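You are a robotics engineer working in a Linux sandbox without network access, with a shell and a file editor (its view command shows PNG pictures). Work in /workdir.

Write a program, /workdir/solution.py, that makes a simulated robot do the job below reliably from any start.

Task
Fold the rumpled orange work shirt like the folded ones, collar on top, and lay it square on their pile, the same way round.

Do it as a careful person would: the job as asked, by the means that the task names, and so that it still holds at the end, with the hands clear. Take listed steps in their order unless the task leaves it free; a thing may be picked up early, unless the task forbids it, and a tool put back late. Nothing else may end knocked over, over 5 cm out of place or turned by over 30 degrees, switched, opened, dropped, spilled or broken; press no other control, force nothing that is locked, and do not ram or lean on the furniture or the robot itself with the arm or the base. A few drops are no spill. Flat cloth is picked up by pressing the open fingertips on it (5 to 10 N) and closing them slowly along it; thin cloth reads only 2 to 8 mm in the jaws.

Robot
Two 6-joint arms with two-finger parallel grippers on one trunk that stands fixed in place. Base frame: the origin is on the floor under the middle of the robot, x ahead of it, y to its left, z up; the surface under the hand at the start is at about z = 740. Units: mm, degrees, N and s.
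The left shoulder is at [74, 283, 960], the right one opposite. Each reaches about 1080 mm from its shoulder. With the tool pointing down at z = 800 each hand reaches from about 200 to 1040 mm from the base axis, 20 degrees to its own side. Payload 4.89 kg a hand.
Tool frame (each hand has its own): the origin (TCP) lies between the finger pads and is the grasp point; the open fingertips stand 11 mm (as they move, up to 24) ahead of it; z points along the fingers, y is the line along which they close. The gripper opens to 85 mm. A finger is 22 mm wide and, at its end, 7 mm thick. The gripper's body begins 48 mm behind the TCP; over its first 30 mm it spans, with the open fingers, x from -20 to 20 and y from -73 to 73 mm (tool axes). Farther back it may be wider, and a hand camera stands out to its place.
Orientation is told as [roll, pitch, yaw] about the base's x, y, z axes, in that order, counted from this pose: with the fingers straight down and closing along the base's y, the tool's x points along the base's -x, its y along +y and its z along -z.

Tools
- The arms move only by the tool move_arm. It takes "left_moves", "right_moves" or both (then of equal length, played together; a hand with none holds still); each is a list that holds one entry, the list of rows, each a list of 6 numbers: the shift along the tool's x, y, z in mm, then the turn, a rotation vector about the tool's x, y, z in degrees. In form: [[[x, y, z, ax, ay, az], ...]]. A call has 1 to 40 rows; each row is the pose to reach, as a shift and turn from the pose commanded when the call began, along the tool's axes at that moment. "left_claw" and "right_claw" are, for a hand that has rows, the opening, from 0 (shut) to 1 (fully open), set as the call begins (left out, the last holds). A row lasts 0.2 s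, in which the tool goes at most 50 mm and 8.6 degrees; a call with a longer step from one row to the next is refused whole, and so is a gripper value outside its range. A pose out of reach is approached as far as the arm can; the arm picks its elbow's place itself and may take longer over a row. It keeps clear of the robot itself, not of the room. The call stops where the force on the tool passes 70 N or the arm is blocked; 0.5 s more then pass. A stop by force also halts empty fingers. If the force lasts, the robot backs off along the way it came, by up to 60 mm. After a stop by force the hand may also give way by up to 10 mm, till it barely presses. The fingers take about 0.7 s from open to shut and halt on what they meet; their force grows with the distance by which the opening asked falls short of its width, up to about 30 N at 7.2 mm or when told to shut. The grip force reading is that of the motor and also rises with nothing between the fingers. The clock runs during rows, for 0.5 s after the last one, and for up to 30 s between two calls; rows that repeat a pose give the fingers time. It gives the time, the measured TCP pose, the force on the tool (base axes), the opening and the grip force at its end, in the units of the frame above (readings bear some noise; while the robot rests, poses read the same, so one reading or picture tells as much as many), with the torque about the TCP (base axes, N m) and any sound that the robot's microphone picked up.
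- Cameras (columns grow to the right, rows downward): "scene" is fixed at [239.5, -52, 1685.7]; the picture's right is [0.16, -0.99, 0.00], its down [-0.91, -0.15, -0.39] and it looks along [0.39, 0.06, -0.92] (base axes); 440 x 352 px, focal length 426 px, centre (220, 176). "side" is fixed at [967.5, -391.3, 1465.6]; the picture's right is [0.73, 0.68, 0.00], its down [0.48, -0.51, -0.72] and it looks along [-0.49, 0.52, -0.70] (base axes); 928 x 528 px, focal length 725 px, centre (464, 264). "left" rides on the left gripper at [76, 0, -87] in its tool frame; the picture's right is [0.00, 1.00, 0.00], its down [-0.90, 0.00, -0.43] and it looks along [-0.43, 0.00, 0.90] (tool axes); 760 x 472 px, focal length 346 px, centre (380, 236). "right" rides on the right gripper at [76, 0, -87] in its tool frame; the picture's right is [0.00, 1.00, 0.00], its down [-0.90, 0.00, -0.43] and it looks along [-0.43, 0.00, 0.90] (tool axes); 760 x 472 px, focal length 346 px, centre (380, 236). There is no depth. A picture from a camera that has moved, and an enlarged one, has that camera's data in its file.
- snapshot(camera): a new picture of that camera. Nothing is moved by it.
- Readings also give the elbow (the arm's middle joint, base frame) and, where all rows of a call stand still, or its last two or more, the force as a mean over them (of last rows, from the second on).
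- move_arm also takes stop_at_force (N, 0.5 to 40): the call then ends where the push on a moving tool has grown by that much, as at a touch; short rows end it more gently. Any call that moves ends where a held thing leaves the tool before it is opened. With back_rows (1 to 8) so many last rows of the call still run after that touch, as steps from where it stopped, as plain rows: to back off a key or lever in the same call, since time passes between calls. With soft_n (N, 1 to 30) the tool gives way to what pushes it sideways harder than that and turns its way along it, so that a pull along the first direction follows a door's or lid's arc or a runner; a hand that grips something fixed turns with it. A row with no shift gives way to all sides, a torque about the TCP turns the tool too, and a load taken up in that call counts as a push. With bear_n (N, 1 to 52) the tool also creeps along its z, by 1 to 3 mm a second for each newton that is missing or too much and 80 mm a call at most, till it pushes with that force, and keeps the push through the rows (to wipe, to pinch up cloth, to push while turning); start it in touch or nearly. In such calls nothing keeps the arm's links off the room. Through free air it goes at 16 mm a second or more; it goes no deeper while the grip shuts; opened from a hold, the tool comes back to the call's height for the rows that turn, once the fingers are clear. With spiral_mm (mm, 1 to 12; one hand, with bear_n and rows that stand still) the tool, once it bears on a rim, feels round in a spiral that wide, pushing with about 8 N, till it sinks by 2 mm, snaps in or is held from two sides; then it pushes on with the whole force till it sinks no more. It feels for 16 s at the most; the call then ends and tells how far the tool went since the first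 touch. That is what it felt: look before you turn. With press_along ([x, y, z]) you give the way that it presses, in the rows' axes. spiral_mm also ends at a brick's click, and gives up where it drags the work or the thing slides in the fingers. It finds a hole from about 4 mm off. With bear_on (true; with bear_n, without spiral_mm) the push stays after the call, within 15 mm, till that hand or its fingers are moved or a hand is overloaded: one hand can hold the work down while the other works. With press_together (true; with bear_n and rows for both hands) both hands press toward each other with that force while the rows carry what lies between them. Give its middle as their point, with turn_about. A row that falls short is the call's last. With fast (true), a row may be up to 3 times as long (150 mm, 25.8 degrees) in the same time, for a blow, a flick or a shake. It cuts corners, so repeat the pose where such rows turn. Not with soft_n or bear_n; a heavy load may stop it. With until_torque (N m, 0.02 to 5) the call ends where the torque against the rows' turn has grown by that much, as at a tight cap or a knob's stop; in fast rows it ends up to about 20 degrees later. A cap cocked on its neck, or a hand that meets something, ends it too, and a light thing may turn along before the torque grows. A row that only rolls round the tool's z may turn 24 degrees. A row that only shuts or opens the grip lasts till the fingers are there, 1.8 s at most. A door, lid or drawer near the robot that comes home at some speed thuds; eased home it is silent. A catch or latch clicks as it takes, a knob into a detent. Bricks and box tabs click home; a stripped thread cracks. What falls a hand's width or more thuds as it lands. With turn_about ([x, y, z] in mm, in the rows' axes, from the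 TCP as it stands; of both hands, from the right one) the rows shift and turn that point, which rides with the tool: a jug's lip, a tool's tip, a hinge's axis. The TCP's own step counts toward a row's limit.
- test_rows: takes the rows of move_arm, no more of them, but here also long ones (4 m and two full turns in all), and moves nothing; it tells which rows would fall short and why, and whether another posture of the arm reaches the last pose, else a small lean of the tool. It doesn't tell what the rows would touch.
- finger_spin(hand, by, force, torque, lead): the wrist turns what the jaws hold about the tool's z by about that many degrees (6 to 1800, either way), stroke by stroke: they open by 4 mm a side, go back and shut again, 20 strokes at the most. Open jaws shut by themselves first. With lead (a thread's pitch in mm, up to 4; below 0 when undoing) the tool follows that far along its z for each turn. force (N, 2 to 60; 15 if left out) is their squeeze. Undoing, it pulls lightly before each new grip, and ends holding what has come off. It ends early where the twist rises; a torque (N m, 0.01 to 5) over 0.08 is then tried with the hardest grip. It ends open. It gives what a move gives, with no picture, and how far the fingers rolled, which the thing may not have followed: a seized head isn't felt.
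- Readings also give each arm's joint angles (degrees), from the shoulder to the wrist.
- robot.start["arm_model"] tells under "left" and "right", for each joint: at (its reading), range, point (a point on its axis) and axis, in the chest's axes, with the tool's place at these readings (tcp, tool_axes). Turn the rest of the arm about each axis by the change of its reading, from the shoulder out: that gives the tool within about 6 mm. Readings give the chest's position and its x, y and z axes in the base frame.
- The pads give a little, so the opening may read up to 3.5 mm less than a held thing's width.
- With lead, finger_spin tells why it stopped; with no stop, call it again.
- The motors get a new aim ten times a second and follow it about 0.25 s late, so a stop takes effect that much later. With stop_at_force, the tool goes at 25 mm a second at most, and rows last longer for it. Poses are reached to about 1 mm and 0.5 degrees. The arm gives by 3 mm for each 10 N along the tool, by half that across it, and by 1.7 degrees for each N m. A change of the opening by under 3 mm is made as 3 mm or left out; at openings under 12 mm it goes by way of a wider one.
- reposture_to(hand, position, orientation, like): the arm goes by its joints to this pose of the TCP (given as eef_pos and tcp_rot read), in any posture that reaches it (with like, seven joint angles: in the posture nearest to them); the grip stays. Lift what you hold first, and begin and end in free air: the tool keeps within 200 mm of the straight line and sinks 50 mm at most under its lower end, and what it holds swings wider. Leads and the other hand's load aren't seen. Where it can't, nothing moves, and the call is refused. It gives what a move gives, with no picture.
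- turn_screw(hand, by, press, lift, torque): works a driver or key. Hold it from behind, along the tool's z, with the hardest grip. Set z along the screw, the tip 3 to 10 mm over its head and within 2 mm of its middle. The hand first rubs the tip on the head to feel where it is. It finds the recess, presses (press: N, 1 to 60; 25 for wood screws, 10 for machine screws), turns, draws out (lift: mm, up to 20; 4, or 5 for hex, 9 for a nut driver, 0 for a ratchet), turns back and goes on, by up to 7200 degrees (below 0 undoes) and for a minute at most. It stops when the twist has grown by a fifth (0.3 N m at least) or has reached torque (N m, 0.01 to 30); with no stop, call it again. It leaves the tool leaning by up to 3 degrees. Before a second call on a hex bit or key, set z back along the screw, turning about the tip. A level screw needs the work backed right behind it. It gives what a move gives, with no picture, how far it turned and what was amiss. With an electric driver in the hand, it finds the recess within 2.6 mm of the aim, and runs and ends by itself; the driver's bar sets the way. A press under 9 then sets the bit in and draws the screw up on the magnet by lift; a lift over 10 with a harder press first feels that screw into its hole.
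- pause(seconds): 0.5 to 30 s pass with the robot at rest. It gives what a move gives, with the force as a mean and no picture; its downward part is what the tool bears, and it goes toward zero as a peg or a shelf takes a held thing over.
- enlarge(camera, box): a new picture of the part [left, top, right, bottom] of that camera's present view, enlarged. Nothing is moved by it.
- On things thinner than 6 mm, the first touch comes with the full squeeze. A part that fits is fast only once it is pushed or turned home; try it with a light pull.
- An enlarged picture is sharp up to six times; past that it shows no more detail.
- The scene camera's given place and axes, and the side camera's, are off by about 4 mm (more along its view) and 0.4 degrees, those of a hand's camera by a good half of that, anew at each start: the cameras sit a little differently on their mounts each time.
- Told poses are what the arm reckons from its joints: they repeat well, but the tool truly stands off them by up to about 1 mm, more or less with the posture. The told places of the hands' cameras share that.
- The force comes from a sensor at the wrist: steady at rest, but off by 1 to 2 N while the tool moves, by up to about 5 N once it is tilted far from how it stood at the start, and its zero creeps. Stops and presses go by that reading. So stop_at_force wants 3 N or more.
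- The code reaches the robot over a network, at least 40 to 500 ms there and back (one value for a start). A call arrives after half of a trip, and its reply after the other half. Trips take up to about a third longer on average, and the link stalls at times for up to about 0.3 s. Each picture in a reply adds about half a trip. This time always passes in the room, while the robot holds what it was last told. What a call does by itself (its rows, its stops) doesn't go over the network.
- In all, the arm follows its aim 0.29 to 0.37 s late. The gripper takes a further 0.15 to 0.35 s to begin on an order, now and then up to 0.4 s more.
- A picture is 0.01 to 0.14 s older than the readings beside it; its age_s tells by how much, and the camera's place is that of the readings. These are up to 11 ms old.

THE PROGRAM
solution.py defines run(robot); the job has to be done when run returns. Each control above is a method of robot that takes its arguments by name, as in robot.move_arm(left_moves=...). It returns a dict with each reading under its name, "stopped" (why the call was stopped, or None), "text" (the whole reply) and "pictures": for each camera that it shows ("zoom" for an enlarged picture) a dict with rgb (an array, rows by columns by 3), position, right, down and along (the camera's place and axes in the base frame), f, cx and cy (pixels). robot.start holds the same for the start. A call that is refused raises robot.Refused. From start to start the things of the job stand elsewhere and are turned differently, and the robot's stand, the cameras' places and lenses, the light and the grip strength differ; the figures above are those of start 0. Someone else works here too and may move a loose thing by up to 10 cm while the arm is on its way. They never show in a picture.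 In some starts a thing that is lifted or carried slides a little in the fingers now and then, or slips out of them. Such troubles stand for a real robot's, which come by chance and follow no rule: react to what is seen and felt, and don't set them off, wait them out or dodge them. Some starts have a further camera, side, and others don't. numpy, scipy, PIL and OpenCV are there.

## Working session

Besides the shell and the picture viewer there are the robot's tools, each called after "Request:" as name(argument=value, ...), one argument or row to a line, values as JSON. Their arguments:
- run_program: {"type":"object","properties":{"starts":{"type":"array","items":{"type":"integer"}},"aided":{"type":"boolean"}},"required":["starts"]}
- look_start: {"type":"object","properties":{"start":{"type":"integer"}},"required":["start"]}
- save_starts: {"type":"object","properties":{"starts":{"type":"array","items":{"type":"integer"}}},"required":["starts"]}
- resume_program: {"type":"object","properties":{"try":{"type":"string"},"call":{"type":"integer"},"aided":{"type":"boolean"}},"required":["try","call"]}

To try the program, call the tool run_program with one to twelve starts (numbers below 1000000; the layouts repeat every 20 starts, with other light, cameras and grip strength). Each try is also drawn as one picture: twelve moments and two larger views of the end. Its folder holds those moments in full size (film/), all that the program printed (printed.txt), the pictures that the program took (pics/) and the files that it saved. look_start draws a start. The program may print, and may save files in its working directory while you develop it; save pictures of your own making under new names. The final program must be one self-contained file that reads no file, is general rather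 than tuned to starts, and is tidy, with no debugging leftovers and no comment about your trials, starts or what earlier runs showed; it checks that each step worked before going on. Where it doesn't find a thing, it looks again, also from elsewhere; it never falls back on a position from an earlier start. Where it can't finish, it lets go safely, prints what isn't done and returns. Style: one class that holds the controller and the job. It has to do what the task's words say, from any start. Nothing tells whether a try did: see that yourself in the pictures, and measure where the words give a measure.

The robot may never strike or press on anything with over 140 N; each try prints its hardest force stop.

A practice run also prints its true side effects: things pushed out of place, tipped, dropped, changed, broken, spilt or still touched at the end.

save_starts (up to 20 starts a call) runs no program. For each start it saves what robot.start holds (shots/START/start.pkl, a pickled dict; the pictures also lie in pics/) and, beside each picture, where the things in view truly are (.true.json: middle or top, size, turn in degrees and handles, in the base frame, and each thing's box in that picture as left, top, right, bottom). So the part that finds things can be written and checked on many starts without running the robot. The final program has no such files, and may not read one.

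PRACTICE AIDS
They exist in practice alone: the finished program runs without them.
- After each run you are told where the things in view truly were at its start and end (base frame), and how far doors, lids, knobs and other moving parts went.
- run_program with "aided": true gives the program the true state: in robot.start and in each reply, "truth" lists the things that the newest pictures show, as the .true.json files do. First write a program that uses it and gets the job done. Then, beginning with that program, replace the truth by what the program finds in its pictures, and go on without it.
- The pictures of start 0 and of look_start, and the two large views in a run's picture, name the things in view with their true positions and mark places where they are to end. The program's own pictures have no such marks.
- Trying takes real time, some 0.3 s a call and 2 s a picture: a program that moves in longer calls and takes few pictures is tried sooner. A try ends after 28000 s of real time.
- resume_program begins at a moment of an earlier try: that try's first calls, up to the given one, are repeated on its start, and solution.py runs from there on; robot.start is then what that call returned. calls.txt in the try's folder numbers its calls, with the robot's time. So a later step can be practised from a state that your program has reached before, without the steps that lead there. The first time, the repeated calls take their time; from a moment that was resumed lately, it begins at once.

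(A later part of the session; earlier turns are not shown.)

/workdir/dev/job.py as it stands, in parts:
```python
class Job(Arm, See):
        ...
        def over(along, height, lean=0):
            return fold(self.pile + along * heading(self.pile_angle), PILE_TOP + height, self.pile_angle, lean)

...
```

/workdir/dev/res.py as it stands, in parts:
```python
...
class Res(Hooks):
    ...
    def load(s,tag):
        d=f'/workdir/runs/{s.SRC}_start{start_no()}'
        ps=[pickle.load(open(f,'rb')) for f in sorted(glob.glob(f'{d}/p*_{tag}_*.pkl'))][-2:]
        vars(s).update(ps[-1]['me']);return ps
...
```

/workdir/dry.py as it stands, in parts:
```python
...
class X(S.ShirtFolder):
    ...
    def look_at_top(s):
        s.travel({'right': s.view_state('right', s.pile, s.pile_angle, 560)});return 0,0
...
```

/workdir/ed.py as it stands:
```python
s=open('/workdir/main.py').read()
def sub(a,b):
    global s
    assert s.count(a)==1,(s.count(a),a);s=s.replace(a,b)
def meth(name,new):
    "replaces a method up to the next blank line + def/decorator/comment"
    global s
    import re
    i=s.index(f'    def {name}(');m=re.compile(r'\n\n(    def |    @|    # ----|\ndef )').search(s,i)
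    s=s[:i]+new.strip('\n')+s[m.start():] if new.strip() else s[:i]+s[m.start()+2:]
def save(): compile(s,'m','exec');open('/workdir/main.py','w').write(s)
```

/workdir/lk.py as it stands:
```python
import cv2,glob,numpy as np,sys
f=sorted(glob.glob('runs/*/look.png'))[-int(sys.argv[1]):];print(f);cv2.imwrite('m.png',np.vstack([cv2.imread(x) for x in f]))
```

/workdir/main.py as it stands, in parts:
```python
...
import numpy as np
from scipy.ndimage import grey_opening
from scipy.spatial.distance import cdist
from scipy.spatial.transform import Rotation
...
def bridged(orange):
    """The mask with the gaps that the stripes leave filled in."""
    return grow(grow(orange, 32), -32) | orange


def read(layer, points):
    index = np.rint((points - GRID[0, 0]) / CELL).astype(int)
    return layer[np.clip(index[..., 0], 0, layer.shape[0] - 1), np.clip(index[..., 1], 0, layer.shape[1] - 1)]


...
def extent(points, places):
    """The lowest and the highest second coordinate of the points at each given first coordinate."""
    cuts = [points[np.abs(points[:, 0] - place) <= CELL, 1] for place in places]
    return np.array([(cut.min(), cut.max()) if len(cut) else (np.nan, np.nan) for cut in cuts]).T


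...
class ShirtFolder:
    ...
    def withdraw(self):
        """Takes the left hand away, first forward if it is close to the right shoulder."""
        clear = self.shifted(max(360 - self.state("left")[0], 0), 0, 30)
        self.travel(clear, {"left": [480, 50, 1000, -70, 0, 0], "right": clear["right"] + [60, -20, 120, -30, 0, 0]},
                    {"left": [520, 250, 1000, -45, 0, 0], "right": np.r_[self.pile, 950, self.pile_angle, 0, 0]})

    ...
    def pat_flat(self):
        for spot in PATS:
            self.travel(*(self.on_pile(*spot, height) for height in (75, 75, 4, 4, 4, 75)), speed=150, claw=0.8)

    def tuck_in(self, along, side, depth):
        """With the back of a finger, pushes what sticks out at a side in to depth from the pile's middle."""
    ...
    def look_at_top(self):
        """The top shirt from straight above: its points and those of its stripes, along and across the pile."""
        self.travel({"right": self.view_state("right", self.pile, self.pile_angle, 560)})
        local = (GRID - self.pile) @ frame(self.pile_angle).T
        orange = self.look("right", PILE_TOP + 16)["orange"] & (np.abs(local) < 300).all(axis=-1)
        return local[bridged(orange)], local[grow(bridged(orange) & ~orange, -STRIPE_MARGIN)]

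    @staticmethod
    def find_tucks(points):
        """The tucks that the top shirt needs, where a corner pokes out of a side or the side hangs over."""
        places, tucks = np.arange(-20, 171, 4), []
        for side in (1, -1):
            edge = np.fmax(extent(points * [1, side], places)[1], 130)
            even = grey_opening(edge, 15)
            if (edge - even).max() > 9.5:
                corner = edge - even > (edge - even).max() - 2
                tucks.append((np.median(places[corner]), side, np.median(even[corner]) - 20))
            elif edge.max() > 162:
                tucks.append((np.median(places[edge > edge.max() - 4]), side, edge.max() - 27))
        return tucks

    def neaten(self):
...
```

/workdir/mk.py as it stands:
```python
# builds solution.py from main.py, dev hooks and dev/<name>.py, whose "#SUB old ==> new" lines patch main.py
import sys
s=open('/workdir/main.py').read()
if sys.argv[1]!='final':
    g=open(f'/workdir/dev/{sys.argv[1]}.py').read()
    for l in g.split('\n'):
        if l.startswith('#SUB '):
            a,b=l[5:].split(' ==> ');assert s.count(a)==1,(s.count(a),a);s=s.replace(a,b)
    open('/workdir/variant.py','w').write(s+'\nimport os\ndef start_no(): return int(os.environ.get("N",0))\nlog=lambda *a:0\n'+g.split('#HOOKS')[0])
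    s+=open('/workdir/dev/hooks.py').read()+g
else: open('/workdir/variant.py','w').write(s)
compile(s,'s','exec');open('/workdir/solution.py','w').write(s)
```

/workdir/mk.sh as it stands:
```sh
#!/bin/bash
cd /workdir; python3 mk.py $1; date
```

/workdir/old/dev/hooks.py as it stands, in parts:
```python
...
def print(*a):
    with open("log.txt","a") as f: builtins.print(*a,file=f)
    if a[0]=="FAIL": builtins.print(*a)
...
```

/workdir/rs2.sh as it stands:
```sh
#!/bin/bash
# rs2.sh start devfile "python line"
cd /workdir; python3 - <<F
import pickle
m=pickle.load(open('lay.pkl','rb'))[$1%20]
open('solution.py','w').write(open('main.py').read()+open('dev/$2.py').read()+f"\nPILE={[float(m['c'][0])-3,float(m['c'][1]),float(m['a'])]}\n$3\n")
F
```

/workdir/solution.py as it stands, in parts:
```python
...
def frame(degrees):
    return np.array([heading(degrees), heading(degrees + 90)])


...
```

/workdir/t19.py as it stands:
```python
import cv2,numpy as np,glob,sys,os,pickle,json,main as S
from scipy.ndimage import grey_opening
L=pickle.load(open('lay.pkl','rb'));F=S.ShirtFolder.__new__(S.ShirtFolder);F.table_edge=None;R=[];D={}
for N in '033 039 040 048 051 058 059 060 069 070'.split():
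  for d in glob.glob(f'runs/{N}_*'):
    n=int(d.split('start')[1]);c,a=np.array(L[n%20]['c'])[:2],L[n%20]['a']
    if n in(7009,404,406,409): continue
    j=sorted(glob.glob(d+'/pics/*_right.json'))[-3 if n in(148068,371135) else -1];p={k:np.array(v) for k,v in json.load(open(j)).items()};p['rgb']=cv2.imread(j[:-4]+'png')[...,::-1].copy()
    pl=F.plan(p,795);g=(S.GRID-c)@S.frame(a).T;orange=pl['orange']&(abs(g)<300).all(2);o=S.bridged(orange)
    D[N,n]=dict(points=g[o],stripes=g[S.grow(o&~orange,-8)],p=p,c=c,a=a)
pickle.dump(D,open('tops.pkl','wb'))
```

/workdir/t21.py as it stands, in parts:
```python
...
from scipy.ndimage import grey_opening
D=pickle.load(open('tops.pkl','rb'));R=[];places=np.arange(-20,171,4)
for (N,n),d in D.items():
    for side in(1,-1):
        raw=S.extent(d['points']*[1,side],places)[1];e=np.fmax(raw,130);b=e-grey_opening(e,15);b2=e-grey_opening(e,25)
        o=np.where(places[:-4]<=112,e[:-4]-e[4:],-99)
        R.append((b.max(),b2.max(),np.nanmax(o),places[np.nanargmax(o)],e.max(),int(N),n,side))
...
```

View /workdir/m.png

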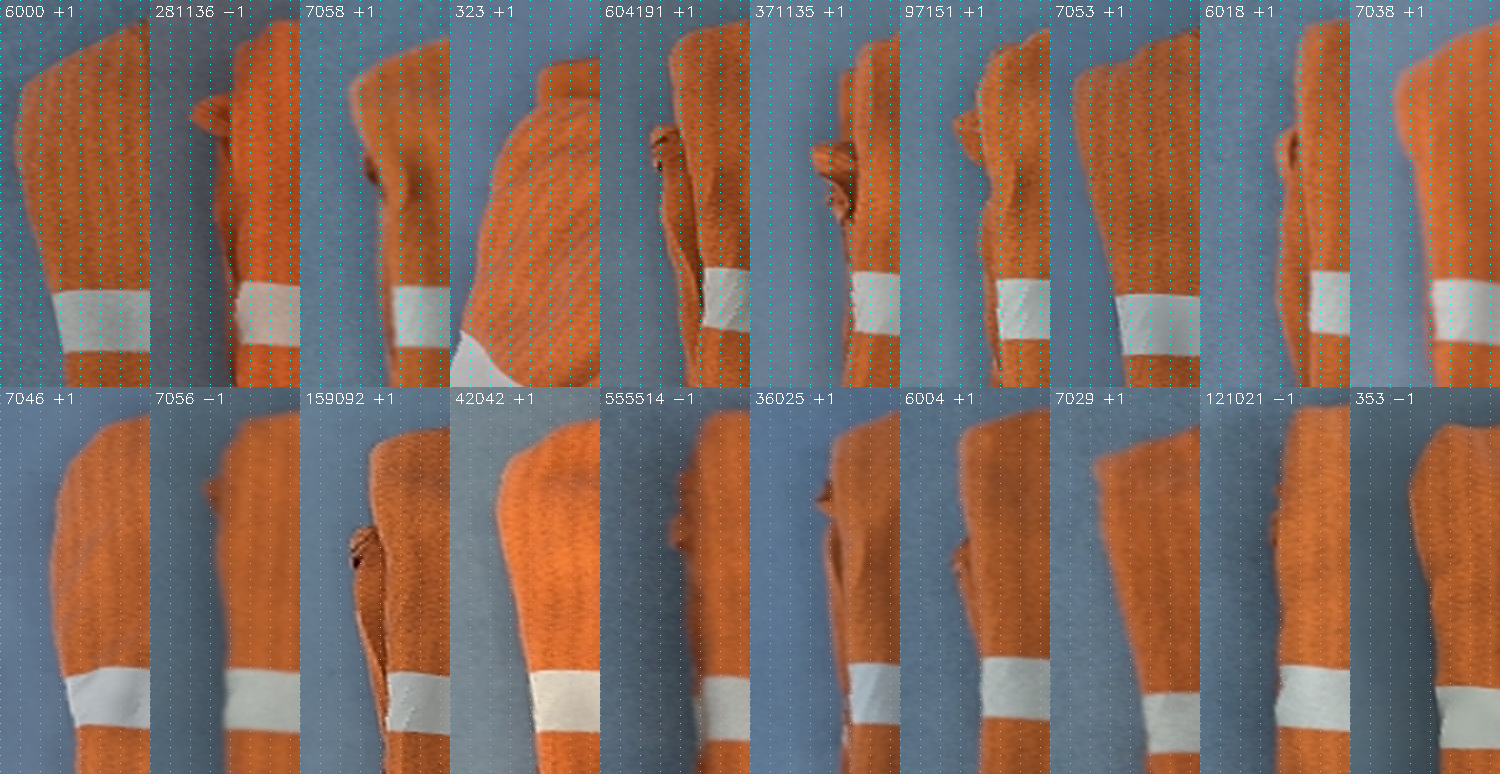

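```bash
cd /workdir; sed -i 's/dict(points=g\[o\]/dict(points=g[orange]/' t19.py; python3 t19.py; python3 - <<'F'
s=open('t21.py').read()
s=s.replace("places=np.arange(-20,171,4)","places=np.arange(12,157,4)").replace("np.fmax(raw,130)","np.fmax(raw,100)")
s=s.replace("o=np.where(places[:-4]<=112,e[:-4]-e[4:],-99)","dr=e[:-4]-e[4:];o=dr[:-4]-np.maximum(dr[4:],0)")
open('t22.py','w').write(s)
F
python3 t22.py 2>/dev/null
```

```text
226
[[     5.1      7.7     33.6    124.     162.7     33.     323.       1. ]
 [     1.7      1.9     25.     124.     130.1     58.    7043.       1. ]
 [    13.1     13.2     18.1    100.     158.7     60.  281136.      -1. ]
 [     2.9      2.9     17.5    124.     134.4     33.     323.      -1. ]
 [     1.5      2.4     17.     124.     129.2     39.  999903.       1. ]
 [     1.8      3.2     16.1    124.     132.6     33.     367.       1. ]
 [    12.8     15.4     15.3     64.     148.9     70.  371135.       1. ]
 [     6.4      6.4     13.4     76.     153.7     70.  604191.       1. ]
 [     3.3      3.3     10.7     64.     154.1     70.  159092.       1. ]
 [     1.9      1.9     10.1    124.     128.4     58.    7053.      -1. ]
 [     5.       5.       9.      76.     140.9     40.    6018.       1. ]
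 [     1.9      2.1      8.3    124.     129.2     48.    7003.       1. ]
 [     2.6      3.3      8.2    124.     135.5     33.     331.      -1. ]
 [     3.6      8.7      8.1    120.     166.9     58.    7053.       1. ]
 [     2.5      3.1      8.     124.     134.9     39.   12341.       1. ]
 [    11.5     18.1      8.      84.     151.3     59.   97151.       1. ]
 [     2.4      2.4      7.3    116.     133.8     48.    7002.       1. ]
 [     2.7      3.6      6.9     68.     147.      51.     412.       1. ]
 [     2.3      3.1      6.3    124.     132.      40.    6027.      -1. ]
 [     6.8      9.1      5.9    100.     151.2     58.    7056.      -1. ]]
```

View /workdir/m.png

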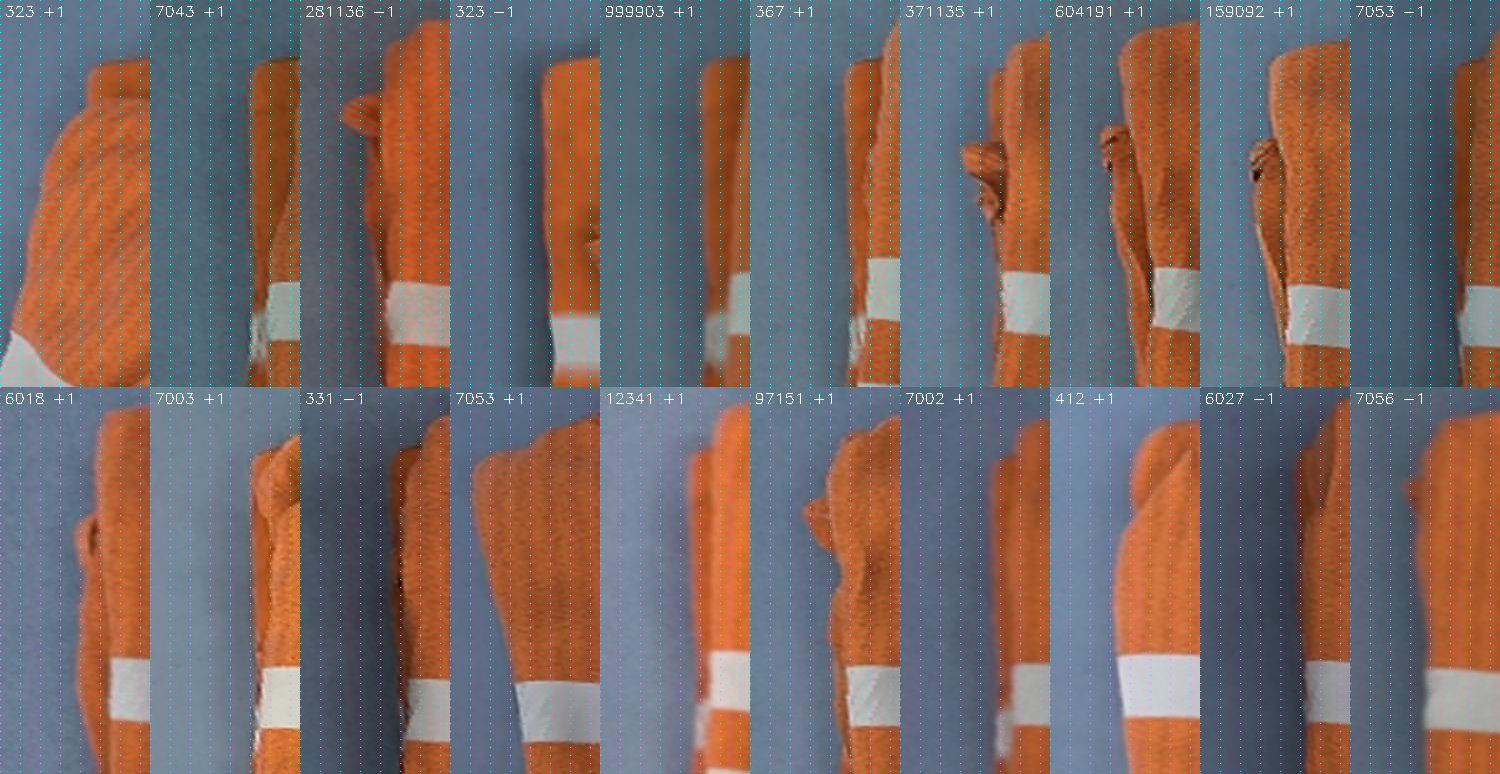

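```bash
cd /workdir; python3 - <<'F'
from ed import *
sub("from scipy.ndimage import grey_opening\n","")
sub("return local[bridged(orange)], local[","return local[orange], local[")
sub("its points and those of its stripes, along and across the pile","its orange points and its stripes', along and across the pile")
meth('find_tucks','''
    def find_tucks(points):
        """The tucks that the top shirt needs: where a lower corner makes a step in a side, or the side hangs over."""
        places, tucks = np.arange(28, 125, 4), []
        for side in (1, -1):
            before, edge, after = (np.fmax(extent(points * [1, side], places + way)[1], 125) for way in (-16, 0, 16))
            step = before - edge - np.maximum(edge - after, 0)
            if step.max() > 7.5:
                tucks.append((places[step.argmax()] - 20, side, edge[step.argmax()] - 17))
            elif edge.max() > 162:
                tucks.append((np.median(places[edge > edge.max() - 4]), side, edge.max() - 27))
        return tucks
''')
save()
F
awk 'length>120' main.py; python3 - <<'F'
import pickle,numpy as np,main as S
for k,d in pickle.load(open('tops.pkl','rb')).items():
    t=S.ShirtFolder.find_tucks(d['points'])
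    if t: print(k,np.round(t).tolist())
F
./rs2.sh 604191 r7 ""
```

```text
('033', 323) [[84.0, 1.0, 118.0]]
('040', 6000) [[74.0, 1.0, 144.0]]
('040', 6001) [[86.0, 1.0, 137.0]]
('040', 6018) [[72.0, 1.0, 113.0]]
('040', 6027) [[88.0, 1.0, 140.0]]
('048', 7011) [[116.0, -1.0, 138.0]]
('058', 7053) [[90.0, 1.0, 140.0]]
('059', 97151) [[80.0, 1.0, 124.0]]
('060', 281136) [[96.0, -1.0, 122.0]]
('070', 371135) [[60.0, 1.0, 117.0]]
('070', 159092) [[60.0, 1.0, 125.0]]
('070', 604191) [[72.0, 1.0, 123.0]]
('070', 260114) [[116.0, -1.0, 136.0]]
```

Request:
resume_program(
  try="070_start604191",
  call=71,
  aided=true,
)

```text
start 604191: the program ran to its end; ended at 235 s after 34 calls; force stops 0; side effects: none; picture: runs/071_start604191/film.png
truly, at the start (base frame, mm): orange work shirt middle [621.0, 242.0, 759.0], its own corners (two of the hem, then the upper outer ends) [[916.0, 482.0, 742.0], [845.0, -3.0, 742.0], [553.0, 95.0, 741.0], [438.0, 424.0, 741.0]], the middle of its top edge [471.0, 103.0, 747.0], 52% lying open; folded work shirt middle [673.0, -249.0, 769.0], turned -84.0 degrees; folded work shirt middle [676.0, -239.0, 749.0], turned -87.0 degrees
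truly, at the end (base frame, mm): orange work shirt middle [659.0, -250.0, 791.0], its own corners (two of the hem, then the upper outer ends) [[774.0, -150.0, 788.0], [784.0, -359.0, 796.0], [756.0, -254.0, 785.0], [777.0, -271.0, 790.0]], the middle of its top edge [843.0, -247.0, 781.0], 29% lying open
mid [-11, 0] 791.0 neck [173, -17] hem [[114, 88], [103, -120]] rect [[-178, -120], [162, -131], [166, 130], [-173, 131]] 819.0
[[ 76.   1. 125.]]
mid [-11, 0] 791.0 neck [173, -17] hem [[114, 87], [103, -120]] rect [[-178, -120], [162, -131], [159, 130], [-173, 131]] 827.0
mid [-11, 0] 791.0 neck [172, -16] hem [[114, 88], [102, -120]] rect [[-177, -120], [162, -132], [162, 131], [-172, 131]] 821.0
[[ 80.   1. 122.]]
mid [-11, -1] 791.0 neck [172, -16] hem [[114, 87], [102, -120]] rect [[-177, -120], [162, -132], [158, 130], [-172, 131]] 826.0
mid [-11, 0] 791.0 neck [172, -16] hem [[114, 88], [102, -121]] rect [[-177, -120], [161, -132], [161, 131], [-172, 131]] 821.0
None
```

```bash
cd /workdir; python3 lk.py 1; ./mk.sh final
```

```text
['runs/071_start604191/look.png']
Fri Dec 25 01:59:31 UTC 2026
```

View /workdir/m.png

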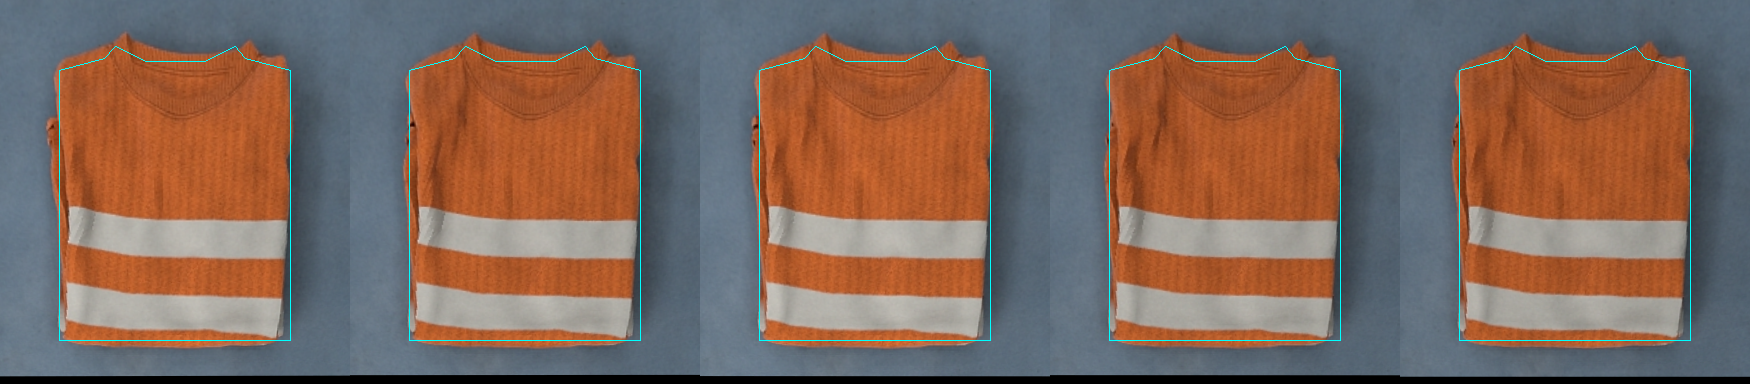

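```bash
cd /workdir; python3 - <<'F'
from ed import *
meth('neaten','''
    def neaten(self):
        """Pats the shirt flat and tucks in what sticks out."""
        self.withdraw()
        self.pat_flat()
        tucks = self.find_tucks(self.look_at_top()[0])
        for tuck in tucks:
            self.tuck_in(*tuck)
        if tucks:
            self.pat_flat()
''')
save()
F
./mk.sh final; cp main.py old/main072.py; C=1 timeout 300 python3 dry.py "[0,3,9,18]" | tail; python3 -m pyflakes solution.py 2>&1 | head; sed -n '/def withdraw/,/def put_down/p' solution.py
```

```text
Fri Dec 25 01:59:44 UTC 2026
fold_onto_pile>lift_half_fold:714 {'clear': ((43, 'w2', 'tool'), 3, 9)}
python3.13: No module named pyflakes
    def withdraw(self):
        """Takes the left hand away, first forward if it is close to the right shoulder."""
        clear = self.shifted(max(360 - self.state("left")[0], 0), 0, 30)
        self.travel(clear, {"left": [480, 50, 1000, -70, 0, 0], "right": clear["right"] + [60, -20, 120, -30, 0, 0]},
                    {"left": [520, 250, 1000, -45, 0, 0], "right": np.r_[self.pile, 950, self.pile_angle, 0, 0]})

    def on_pile(self, along, across, height):
        """The right hand's station with its fingertips this high over the pile."""
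        spot = self.pile + np.array([along, across]) @ frame(self.pile_angle)
        height += PILE_TOP - TABLE
        return {"right": self.touch_state("right", height, spot, self.pile_angle, self.tilt_back(spot))}

    def pat_flat(self):
        for spot in PATS:
            self.travel(*(self.on_pile(*spot, height) for height in (75, 75, 4, 4, 4, 75)), speed=150, claw=0.8)

    def tuck_in(self, along, side, depth):
        """With the back of a finger, pushes what sticks out at a side in to depth from the pile's middle."""
        def way(*points):
            return (self.on_pile(along, side * across, height) for across, height in points)

        self.travel(*way((205, 90)), claw=0)
        self.travel(*way((205, -12), (165, -10), (max(depth + 7, 152), 5), (depth + 7, 5), (depth + 7, 5)), speed=60)
        self.travel(*way((190, 8), (190, 90)), speed=150)

    def follow_pile(self):
        """Looks past the hanging strip at the pile's far part, in case it has been moved meanwhile."""
        plan = self.look("right", PILE_TOP - 4)
        in_view = (GRID - self.state("right")[:2]) @ heading(self.pile_angle) > 130
        plan = {layer: plan[layer] & in_view for layer in ("seen", "orange")}
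        _, centre, angle = self.match_folded(plan, self.pile, self.pile_angle + np.arange(-20, 21, 2), 120, 4)
        if np.linalg.norm(centre - self.pile) > 25:
            self.pile, self.pile_angle = centre, angle

    def look_at_top(self):
        """The top shirt from straight above: its orange points and its stripes', along and across the pile."""
        self.travel({"right": self.view_state("right", self.pile, self.pile_angle, 560)})
        local = (GRID - self.pile) @ frame(self.pile_angle).T
        orange = self.look("right", PILE_TOP + 16)["orange"] & (np.abs(local) < 300).all(axis=-1)
        return local[orange], local[grow(bridged(orange) & ~orange, -STRIPE_MARGIN)]

    @staticmethod
    def find_tucks(points):
        """The tucks that the top shirt needs: where a lower corner makes a step in a side, or the side hangs over."""
        places, tucks = np.arange(28, 125, 4), []
        for side in (1, -1):
            before, edge, after = (np.fmax(extent(points * [1, side], places + way)[1], 125) for way in (-16, 0, 16))
            step = before - edge - np.maximum(edge - after, 0)
            if step.max() > 7.5:
                tucks.append((places[step.argmax()] - 20, side, edge[step.argmax()] - 17))
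            elif edge.max() > 162:
                tucks.append((np.median(places[edge > edge.max() - 4]), side, edge.max() - 27))
        return tucks

    def neaten(self):
        """Pats the shirt flat and tucks in what sticks out."""
        self.withdraw()
        self.pat_flat()
        tucks = self.find_tucks(self.look_at_top()[0])
        for tuck in tucks:
            self.tuck_in(*tuck)
        if tucks:
            self.pat_flat()

    def inspect(self):
        """What is amiss with the shirt on the pile, or None."""
        points, stripes = self.look_at_top()
        if (np.abs(points) > np.abs(FOLDED).max(axis=0) + 25).any():
            return "the shirt lies on the pile, but reaches over its edges"
        upper_stripe = stripes[stripes[:, 0] > -105]
        if len(upper_stripe) * CELL ** 2 < 4500 or not abs(self.stripe_edges(upper_stripe)[2]) < 8:
            return "the shirt lies on the pile, but its chest is not smooth and square"
        return None

    def put_down(self):
```

Request:
run_program(
  starts=[910001,921022,932043,943065,954087,965108,976129,987150,998171,909194,920216,931238],
)

```text
start 910001: the program ran to its end; ended at 169 s after 72 calls; force stops 0; side effects: none; picture: runs/072_start910001/film.png
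truly, at the start (base frame, mm): orange work shirt middle [612.0, 82.0, 759.0], its own corners (two of the hem, then the upper outer ends) [[912.0, 316.0, 742.0], [831.0, -168.0, 742.0], [541.0, -63.0, 741.0], [433.0, 269.0, 741.0]], the middle of its top edge [459.0, -54.0, 747.0], 52% lying open; folded work shirt middle [700.0, -436.0, 769.0], turned -92.0 degrees; folded work shirt middle [705.0, -435.0, 749.0], turned -94.0 degrees
truly, at the end (base frame, mm): orange work shirt middle [690.0, -443.0, 794.0], its own corners (two of the hem, then the upper outer ends) [[817.0, -380.0, 782.0], [829.0, -522.0, 785.0], [790.0, -437.0, 793.0], [794.0, -455.0, 804.0]], the middle of its top edge [859.0, -436.0, 781.0], 27% lying open
The shirt lies folded on the pile.

start 921022: the program ran to its end; ended at 156 s after 70 calls; force stops 0; side effects: none; picture: runs/072_start921022/film.png
truly, at the start (base frame, mm): orange work shirt middle [598.0, 104.0, 759.0], its own corners (two of the hem, then the upper outer ends) [[903.0, 332.0, 742.0], [812.0, -150.0, 742.0], [524.0, -40.0, 741.0], [423.0, 294.0, 741.0]], the middle of its top edge [442.0, -29.0, 747.0], 52% lying open
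truly, at the end (base frame, mm): orange work shirt middle [733.0, -354.0, 794.0], its own corners (two of the hem, then the upper outer ends) [[873.0, -297.0, 781.0], [847.0, -453.0, 786.0], [824.0, -333.0, 801.0], [836.0, -399.0, 792.0]], the middle of its top edge [902.0, -405.0, 785.0], 27% lying open
The shirt lies folded on the pile.

start 932043: the program ran to its end; ended at 144 s after 69 calls; force stops 0; side effects: none; picture: runs/072_start932043/film.png
truly, at the start (base frame, mm): orange work shirt middle [665.0, 62.0, 759.0], its own corners (two of the hem, then the upper outer ends) [[965.0, 296.0, 742.0], [884.0, -188.0, 742.0], [593.0, -83.0, 741.0], [486.0, 249.0, 741.0]], the middle of its top edge [512.0, -74.0, 747.0], 52% lying open; folded work shirt middle [774.0, -449.0, 769.0], turned -98.0 degrees; folded work shirt middle [778.0, -448.0, 749.0], turned -101.0 degrees
truly, at the end (base frame, mm): orange work shirt middle [758.0, -457.0, 794.0], its own corners (two of the hem, then the upper outer ends) [[870.0, -369.0, 792.0], [881.0, -539.0, 788.0], [849.0, -466.0, 784.0], [861.0, -473.0, 795.0]], the middle of its top edge [934.0, -496.0, 786.0], 28% lying open
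The shirt lies folded on the pile.

start 943065: the program ran to its end; ended at 137 s after 68 calls; force stops 0; side effects: none; picture: runs/072_start943065/film.png
truly, at the start (base frame, mm): orange work shirt middle [525.0, 53.0, 759.0], its own corners (two of the hem, then the upper outer ends) [[815.0, 299.0, 742.0], [754.0, -188.0, 742.0], [459.0, -95.0, 741.0], [338.0, 232.0, 741.0]], the middle of its top edge [377.0, -90.0, 747.0], 52% lying open; folded work shirt middle [491.0, -420.0, 769.0], turned -97.0 degrees; folded work shirt middle [496.0, -421.0, 749.0], turned -99.0 degrees
truly, at the end (base frame, mm): orange work shirt middle [470.0, -418.0, 793.0], its own corners (two of the hem, then the upper outer ends) [[617.0, -337.0, 791.0], [591.0, -537.0, 798.0], [554.0, -446.0, 785.0], [568.0, -453.0, 788.0]], the middle of its top edge [637.0, -448.0, 787.0], 27% lying open
The shirt lies folded on the pile.

start 954087: the program ran to its end; ended at 133 s after 68 calls; force stops 0; side effects: none; picture: runs/072_start954087/film.png
truly, at the start (base frame, mm): orange work shirt middle [607.0, -21.0, 759.0], its own corners (two of the hem, then the upper outer ends) [[895.0, 227.0, 742.0], [837.0, -260.0, 742.0], [542.0, -169.0, 741.0], [419.0, 157.0, 741.0]], the middle of its top edge [460.0, -164.0, 747.0], 52% lying open; folded work shirt middle [702.0, -536.0, 769.0], turned -78.0 degrees; folded work shirt middle [704.0, -526.0, 749.0], turned -81.0 degrees
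truly, at the end (base frame, mm): orange work shirt middle [692.0, -543.0, 793.0], its own corners (two of the hem, then the upper outer ends) [[764.0, -387.0, 786.0], [826.0, -603.0, 796.0], [803.0, -577.0, 792.0], [795.0, -514.0, 796.0]], the middle of its top edge [869.0, -498.0, 781.0], 29% lying open
The shirt lies folded on the pile.

start 965108: the program ran to its end; ended at 140 s after 68 calls; force stops 0; side effects: none; picture: runs/072_start965108/film.png
truly, at the start (base frame, mm): orange work shirt middle [592.0, 70.0, 759.0], its own corners (two of the hem, then the upper outer ends) [[910.0, 278.0, 742.0], [790.0, -198.0, 742.0], [509.0, -69.0, 741.0], [429.0, 270.0, 741.0]], the middle of its top edge [428.0, -53.0, 746.0], 52% lying open; folded work shirt middle [656.0, -427.0, 769.0], turned -75.0 degrees; folded work shirt middle [657.0, -420.0, 749.0], turned -78.0 degrees
truly, at the end (base frame, mm): orange work shirt middle [643.0, -434.0, 793.0], its own corners (two of the hem, then the upper outer ends) [[754.0, -357.0, 790.0], [800.0, -457.0, 786.0], [728.0, -402.0, 793.0], [747.0, -431.0, 789.0]], the middle of its top edge [812.0, -380.0, 785.0], 27% lying open
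The shirt lies folded on the pile.

start 976129: the program ran to its end; ended at 139 s after 71 calls; force stops 0; side effects: none; picture: runs/072_start976129/film.png
truly, at the start (base frame, mm): orange work shirt middle [469.0, 8.0, 759.0], its own corners (two of the hem, then the upper outer ends) [[781.0, 226.0, 742.0], [674.0, -253.0, 742.0], [389.0, -133.0, 741.0], [300.0, 204.0, 741.0]], the middle of its top edge [308.0, -119.0, 747.0], 52% lying open; folded work shirt middle [417.0, -513.0, 769.0], turned -92.0 degrees; folded work shirt middle [423.0, -512.0, 749.0], turned -94.0 degrees
truly, at the end (base frame, mm): orange work shirt middle [403.0, -514.0, 792.0], its own corners (two of the hem, then the upper outer ends) [[531.0, -435.0, 793.0], [517.0, -594.0, 783.0], [502.0, -490.0, 787.0], [505.0, -552.0, 791.0]], the middle of its top edge [586.0, -519.0, 781.0], 29% lying open
The shirt lies folded on the pile.

start 987150: the program ran to its end; ended at 150 s after 68 calls; force stops 0; side effects: none; picture: runs/072_start987150/film.png
truly, at the start (base frame, mm): orange work shirt middle [636.0, -45.0, 759.0], its own corners (two of the hem, then the upper outer ends) [[938.0, 186.0, 742.0], [853.0, -297.0, 742.0], [564.0, -190.0, 741.0], [458.0, 143.0, 741.0]], the middle of its top edge [482.0, -180.0, 747.0], 52% lying open; folded work shirt middle [751.0, -521.0, 769.0], turned -85.0 degrees; folded work shirt middle [754.0, -513.0, 749.0], turned -88.0 degrees
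truly, at the end (base frame, mm): orange work shirt middle [731.0, -527.0, 794.0], its own corners (two of the hem, then the upper outer ends) [[852.0, -475.0, 802.0], [865.0, -587.0, 784.0], [824.0, -529.0, 791.0], [844.0, -534.0, 794.0]], the middle of its top edge [916.0, -507.0, 781.0], 28% lying open
The shirt lies folded on the pile.

start 998171: the program ran to its end; ended at 159 s after 68 calls; force stops 0; side effects: none; picture: runs/072_start998171/film.png
truly, at the start (base frame, mm): orange work shirt middle [621.0, 242.0, 759.0], its own corners (two of the hem, then the upper outer ends) [[916.0, 482.0, 742.0], [845.0, -3.0, 742.0], [553.0, 95.0, 741.0], [438.0, 424.0, 741.0]], the middle of its top edge [471.0, 103.0, 747.0], 52% lying open; folded work shirt middle [673.0, -249.0, 769.0], turned -84.0 degrees; folded work shirt middle [676.0, -239.0, 749.0], turned -87.0 degrees
truly, at the end (base frame, mm): orange work shirt middle [664.0, -250.0, 791.0], its own corners (two of the hem, then the upper outer ends) [[782.0, -159.0, 784.0], [796.0, -319.0, 788.0], [760.0, -234.0, 788.0], [773.0, -259.0, 790.0]], the middle of its top edge [845.0, -239.0, 781.0], 29% lying open
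The shirt lies folded on the pile.

start 909194: the program ran to its end; ended at 168 s after 71 calls; force stops 0; side effects: none; picture: runs/072_start909194/film.png
truly, at the start (base frame, mm): orange work shirt middle [545.0, 156.0, 759.0], its own corners (two of the hem, then the upper outer ends) [[838.0, 399.0, 742.0], [771.0, -87.0, 742.0], [478.0, 9.0, 741.0], [360.0, 337.0, 741.0]], the middle of its top edge [396.0, 16.0, 747.0], 52% lying open; folded work shirt middle [575.0, -339.0, 769.0], turned -84.0 degrees; folded work shirt middle [578.0, -329.0, 749.0], turned -86.0 degrees
truly, at the end (base frame, mm): orange work shirt middle [557.0, -343.0, 791.0], its own corners (two of the hem, then the upper outer ends) [[693.0, -239.0, 787.0], [692.0, -424.0, 791.0], [654.0, -393.0, 790.0], [657.0, -370.0, 793.0]], the middle of its top edge [730.0, -322.0, 781.0], 28% lying open
The shirt lies folded on the pile.

start 920216: the program ran to its end; ended at 131 s after 66 calls; force stops 0; side effects: none; picture: runs/072_start920216/film.png
truly, at the start (base frame, mm): orange work shirt middle [603.0, -23.0, 759.0], its own corners (two of the hem, then the upper outer ends) [[883.0, 234.0, 742.0], [841.0, -254.0, 742.0], [543.0, -173.0, 741.0], [409.0, 149.0, 741.0]], the middle of its top edge [461.0, -170.0, 747.0], 52% lying open; folded work shirt middle [645.0, -483.0, 769.0], turned -99.0 degrees; folded work shirt middle [649.0, -480.0, 749.0], turned -102.0 degrees
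truly, at the end (base frame, mm): orange work shirt middle [627.0, -486.0, 793.0], its own corners (two of the hem, then the upper outer ends) [[758.0, -423.0, 782.0], [730.0, -598.0, 793.0], [722.0, -513.0, 787.0], [722.0, -532.0, 794.0]], the middle of its top edge [800.0, -524.0, 781.0], 28% lying open
The shirt lies folded on the pile.

start 931238: the program ran to its end; ended at 166 s after 73 calls; force stops 0; side effects: none; picture: runs/072_start931238/film.png
truly, at the start (base frame, mm): orange work shirt middle [466.0, 215.0, 759.0], its own corners (two of the hem, then the upper outer ends) [[762.0, 454.0, 742.0], [689.0, -31.0, 742.0], [397.0, 69.0, 741.0], [284.0, 399.0, 741.0]], the middle of its top edge [315.0, 77.0, 747.0], 52% lying open; folded work shirt middle [565.0, -294.0, 769.0], turned -80.0 degrees; folded work shirt middle [567.0, -281.0, 749.0], turned -83.0 degrees
truly, at the end (base frame, mm): orange work shirt middle [554.0, -298.0, 791.0], its own corners (two of the hem, then the upper outer ends) [[667.0, -172.0, 791.0], [688.0, -365.0, 790.0], [645.0, -290.0, 788.0], [662.0, -314.0, 789.0]], the middle of its top edge [734.0, -279.0, 781.0], 29% lying open
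The shirt lies folded on the pile.
```

```bash
cd /workdir; python3 fin.py; cat runs/072_*/printed.txt | sort | uniq -c
```

```text
909194 L14 left  134  134  142  145  145 right  136  138  138  139  137 | box 145 140 174 188 size 285x362 collar   0 skew -1.8
910001 L 1 left  132  127  130  131  130 right  120  139  143  147  150 | box 132 151 186 184 size 284x370 collar   4 skew -0.9
920216 L16 left  137  134  135  135  134 right  136  142  147  147  147 | box 139 149 173 192 size 287x364 collar -10 skew -2.5
921022 L 2 left  135  131  134  134  134 right  137  146  150  153  154 | box 137 154 178 187 size 291x365 collar -16 skew -3.4
931238 L18 left  134  136  139  143  143 right  135  141  145  148  148 | box 144 150 190 183 size 294x373 collar -16 skew -3.5
932043 L 3 left  129  125  128  129  128 right  146  151  155  158  161 | box 131 163 182 182 size 294x364 collar -26 skew -4.0
943065 L 5 left  140  137  142  152  146 right  129  130  126  126  126 | box 153 131 169 193 size 284x363 collar   0 skew -1.6
954087 L 7 left  138  135  137  147  148 right  138  141  142  142  141 | box 148 143 190 181 size 291x371 collar   6 skew -1.3
965108 L 8 left  135  132  133  134  133 right  139  137  138  137  138 | box 137 140 180 191 size 276x370 collar   0 skew -1.8
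976129 L 9 left  131  130  136  140  141 right  133  136  142  146  151 | box 142 151 188 187 size 293x375 collar  -2 skew -0.5
987150 L10 left  136  132  135  135  134 right  137  139  140  142  141 | box 138 142 181 193 size 280x374 collar  -4 skew -2.3
998171 L11 left  138  140  140  138  139 right  132  136  138  135  137 | box 143 139 190 185 size 282x376 collar  -8 skew -2.7
     12 The shirt lies folded on the pile.
```

View /workdir/m.png

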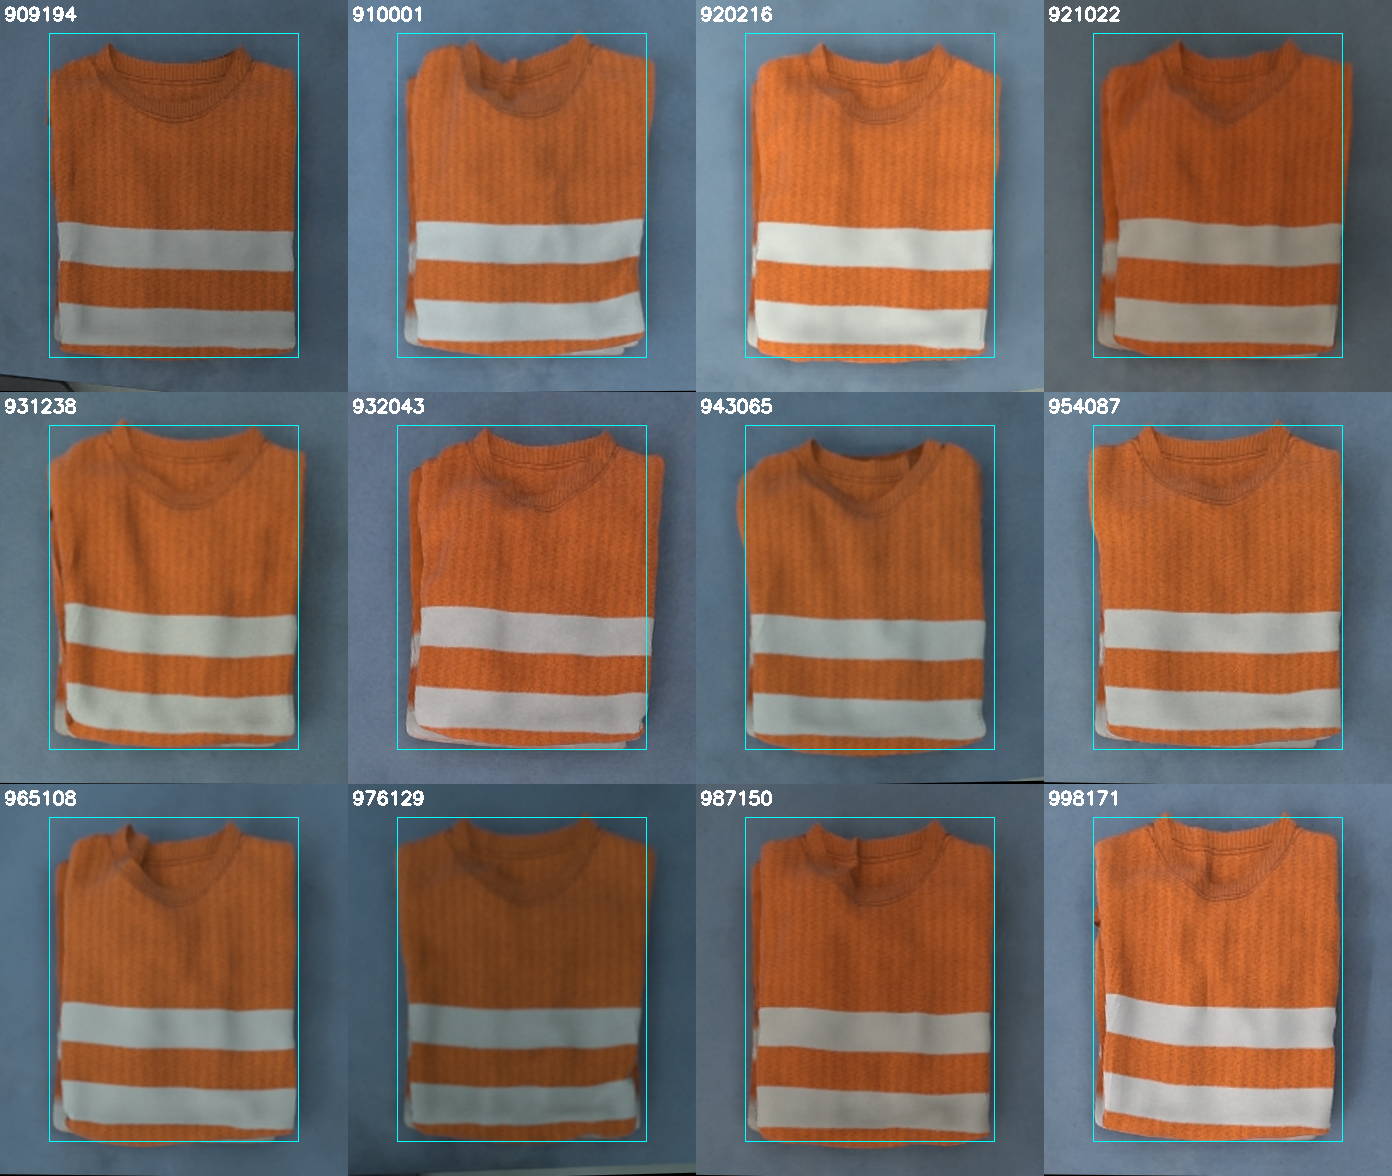

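```bash
cd /workdir; cmp solution.py old/main072.py && echo "solution.py is the tested build"; grep -nE "open\(|imwrite|truth|pickle|import os|sleep" solution.py; python3 - <<'F'
import cv2,numpy as np,glob,pickle,json,main as S
L=pickle.load(open('lay.pkl','rb'));ims=[]
for n in(921022,932043):
    d=f'runs/072_start{n}';c,a=np.array(L[n%20]['c'])[:2],L[n%20]['a'];js=sorted(glob.glob(d+'/pics/*_right.json'))
    P=[]
    for j in js:
        p={k:np.array(v) for k,v in json.load(open(j)).items()};p['rgb']=cv2.imread(j[:-4]+'png');P.append(p)
    for p,z,t in((P[-4],775,'pile before'),(P[-1],795,'end')):
        X,Y=np.meshgrid(np.arange(200,-200,-.6),np.r_[np.arange(170,90,-.5),np.arange(-90,-170,-.5)],indexing='ij')
        q=np.dstack([c+np.dstack([X,Y])@S.frame(a),X*0+z])-p['position'];dd=q@p['along']
        im=cv2.remap(p['rgb'],(p['cx']+p['f']*(q@p['right'])/dd-.5).astype('f4'),(p['cy']+p['f']*(q@p['down'])/dd-.5).astype('f4'),cv2.INTER_CUBIC)
        for k in range(0,320,20): im[::8,k]=(255,255,0)
        cv2.putText(im,f'{n} {t}',(4,16),0,.5,(255,255,255),1);ims.append(im)
cv2.imwrite('m.png',np.hstack(ims))
F
```

```text
solution.py is the tested build
```

View /workdir/m.png

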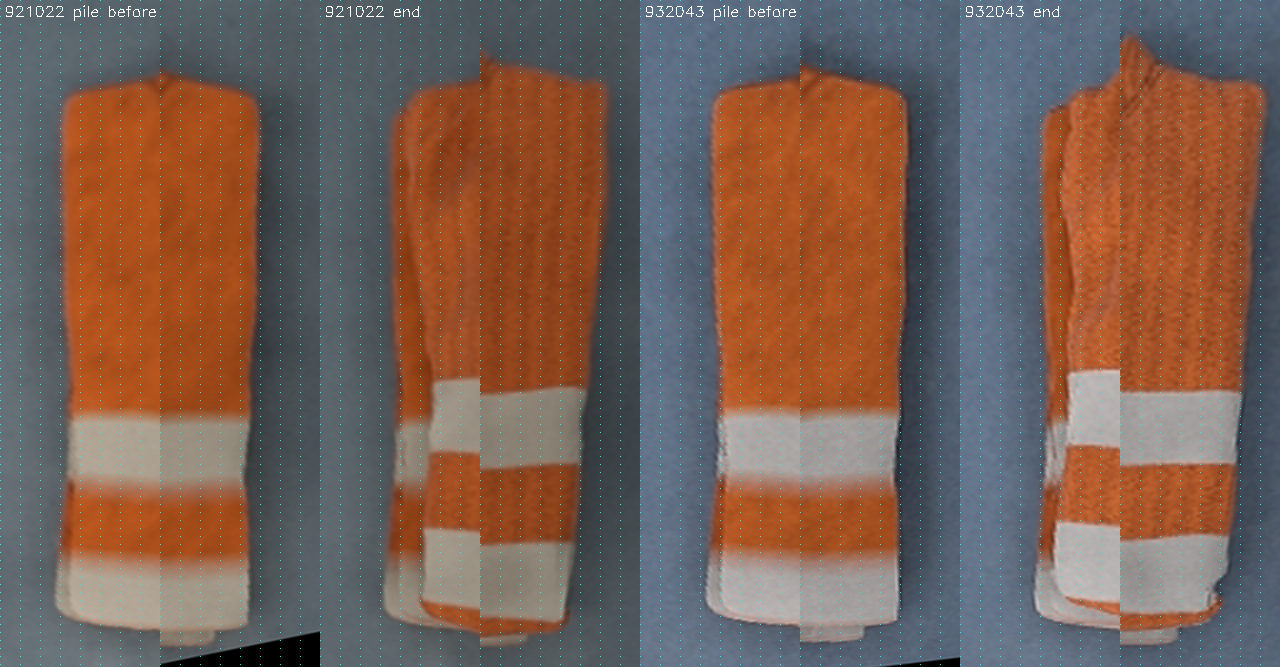

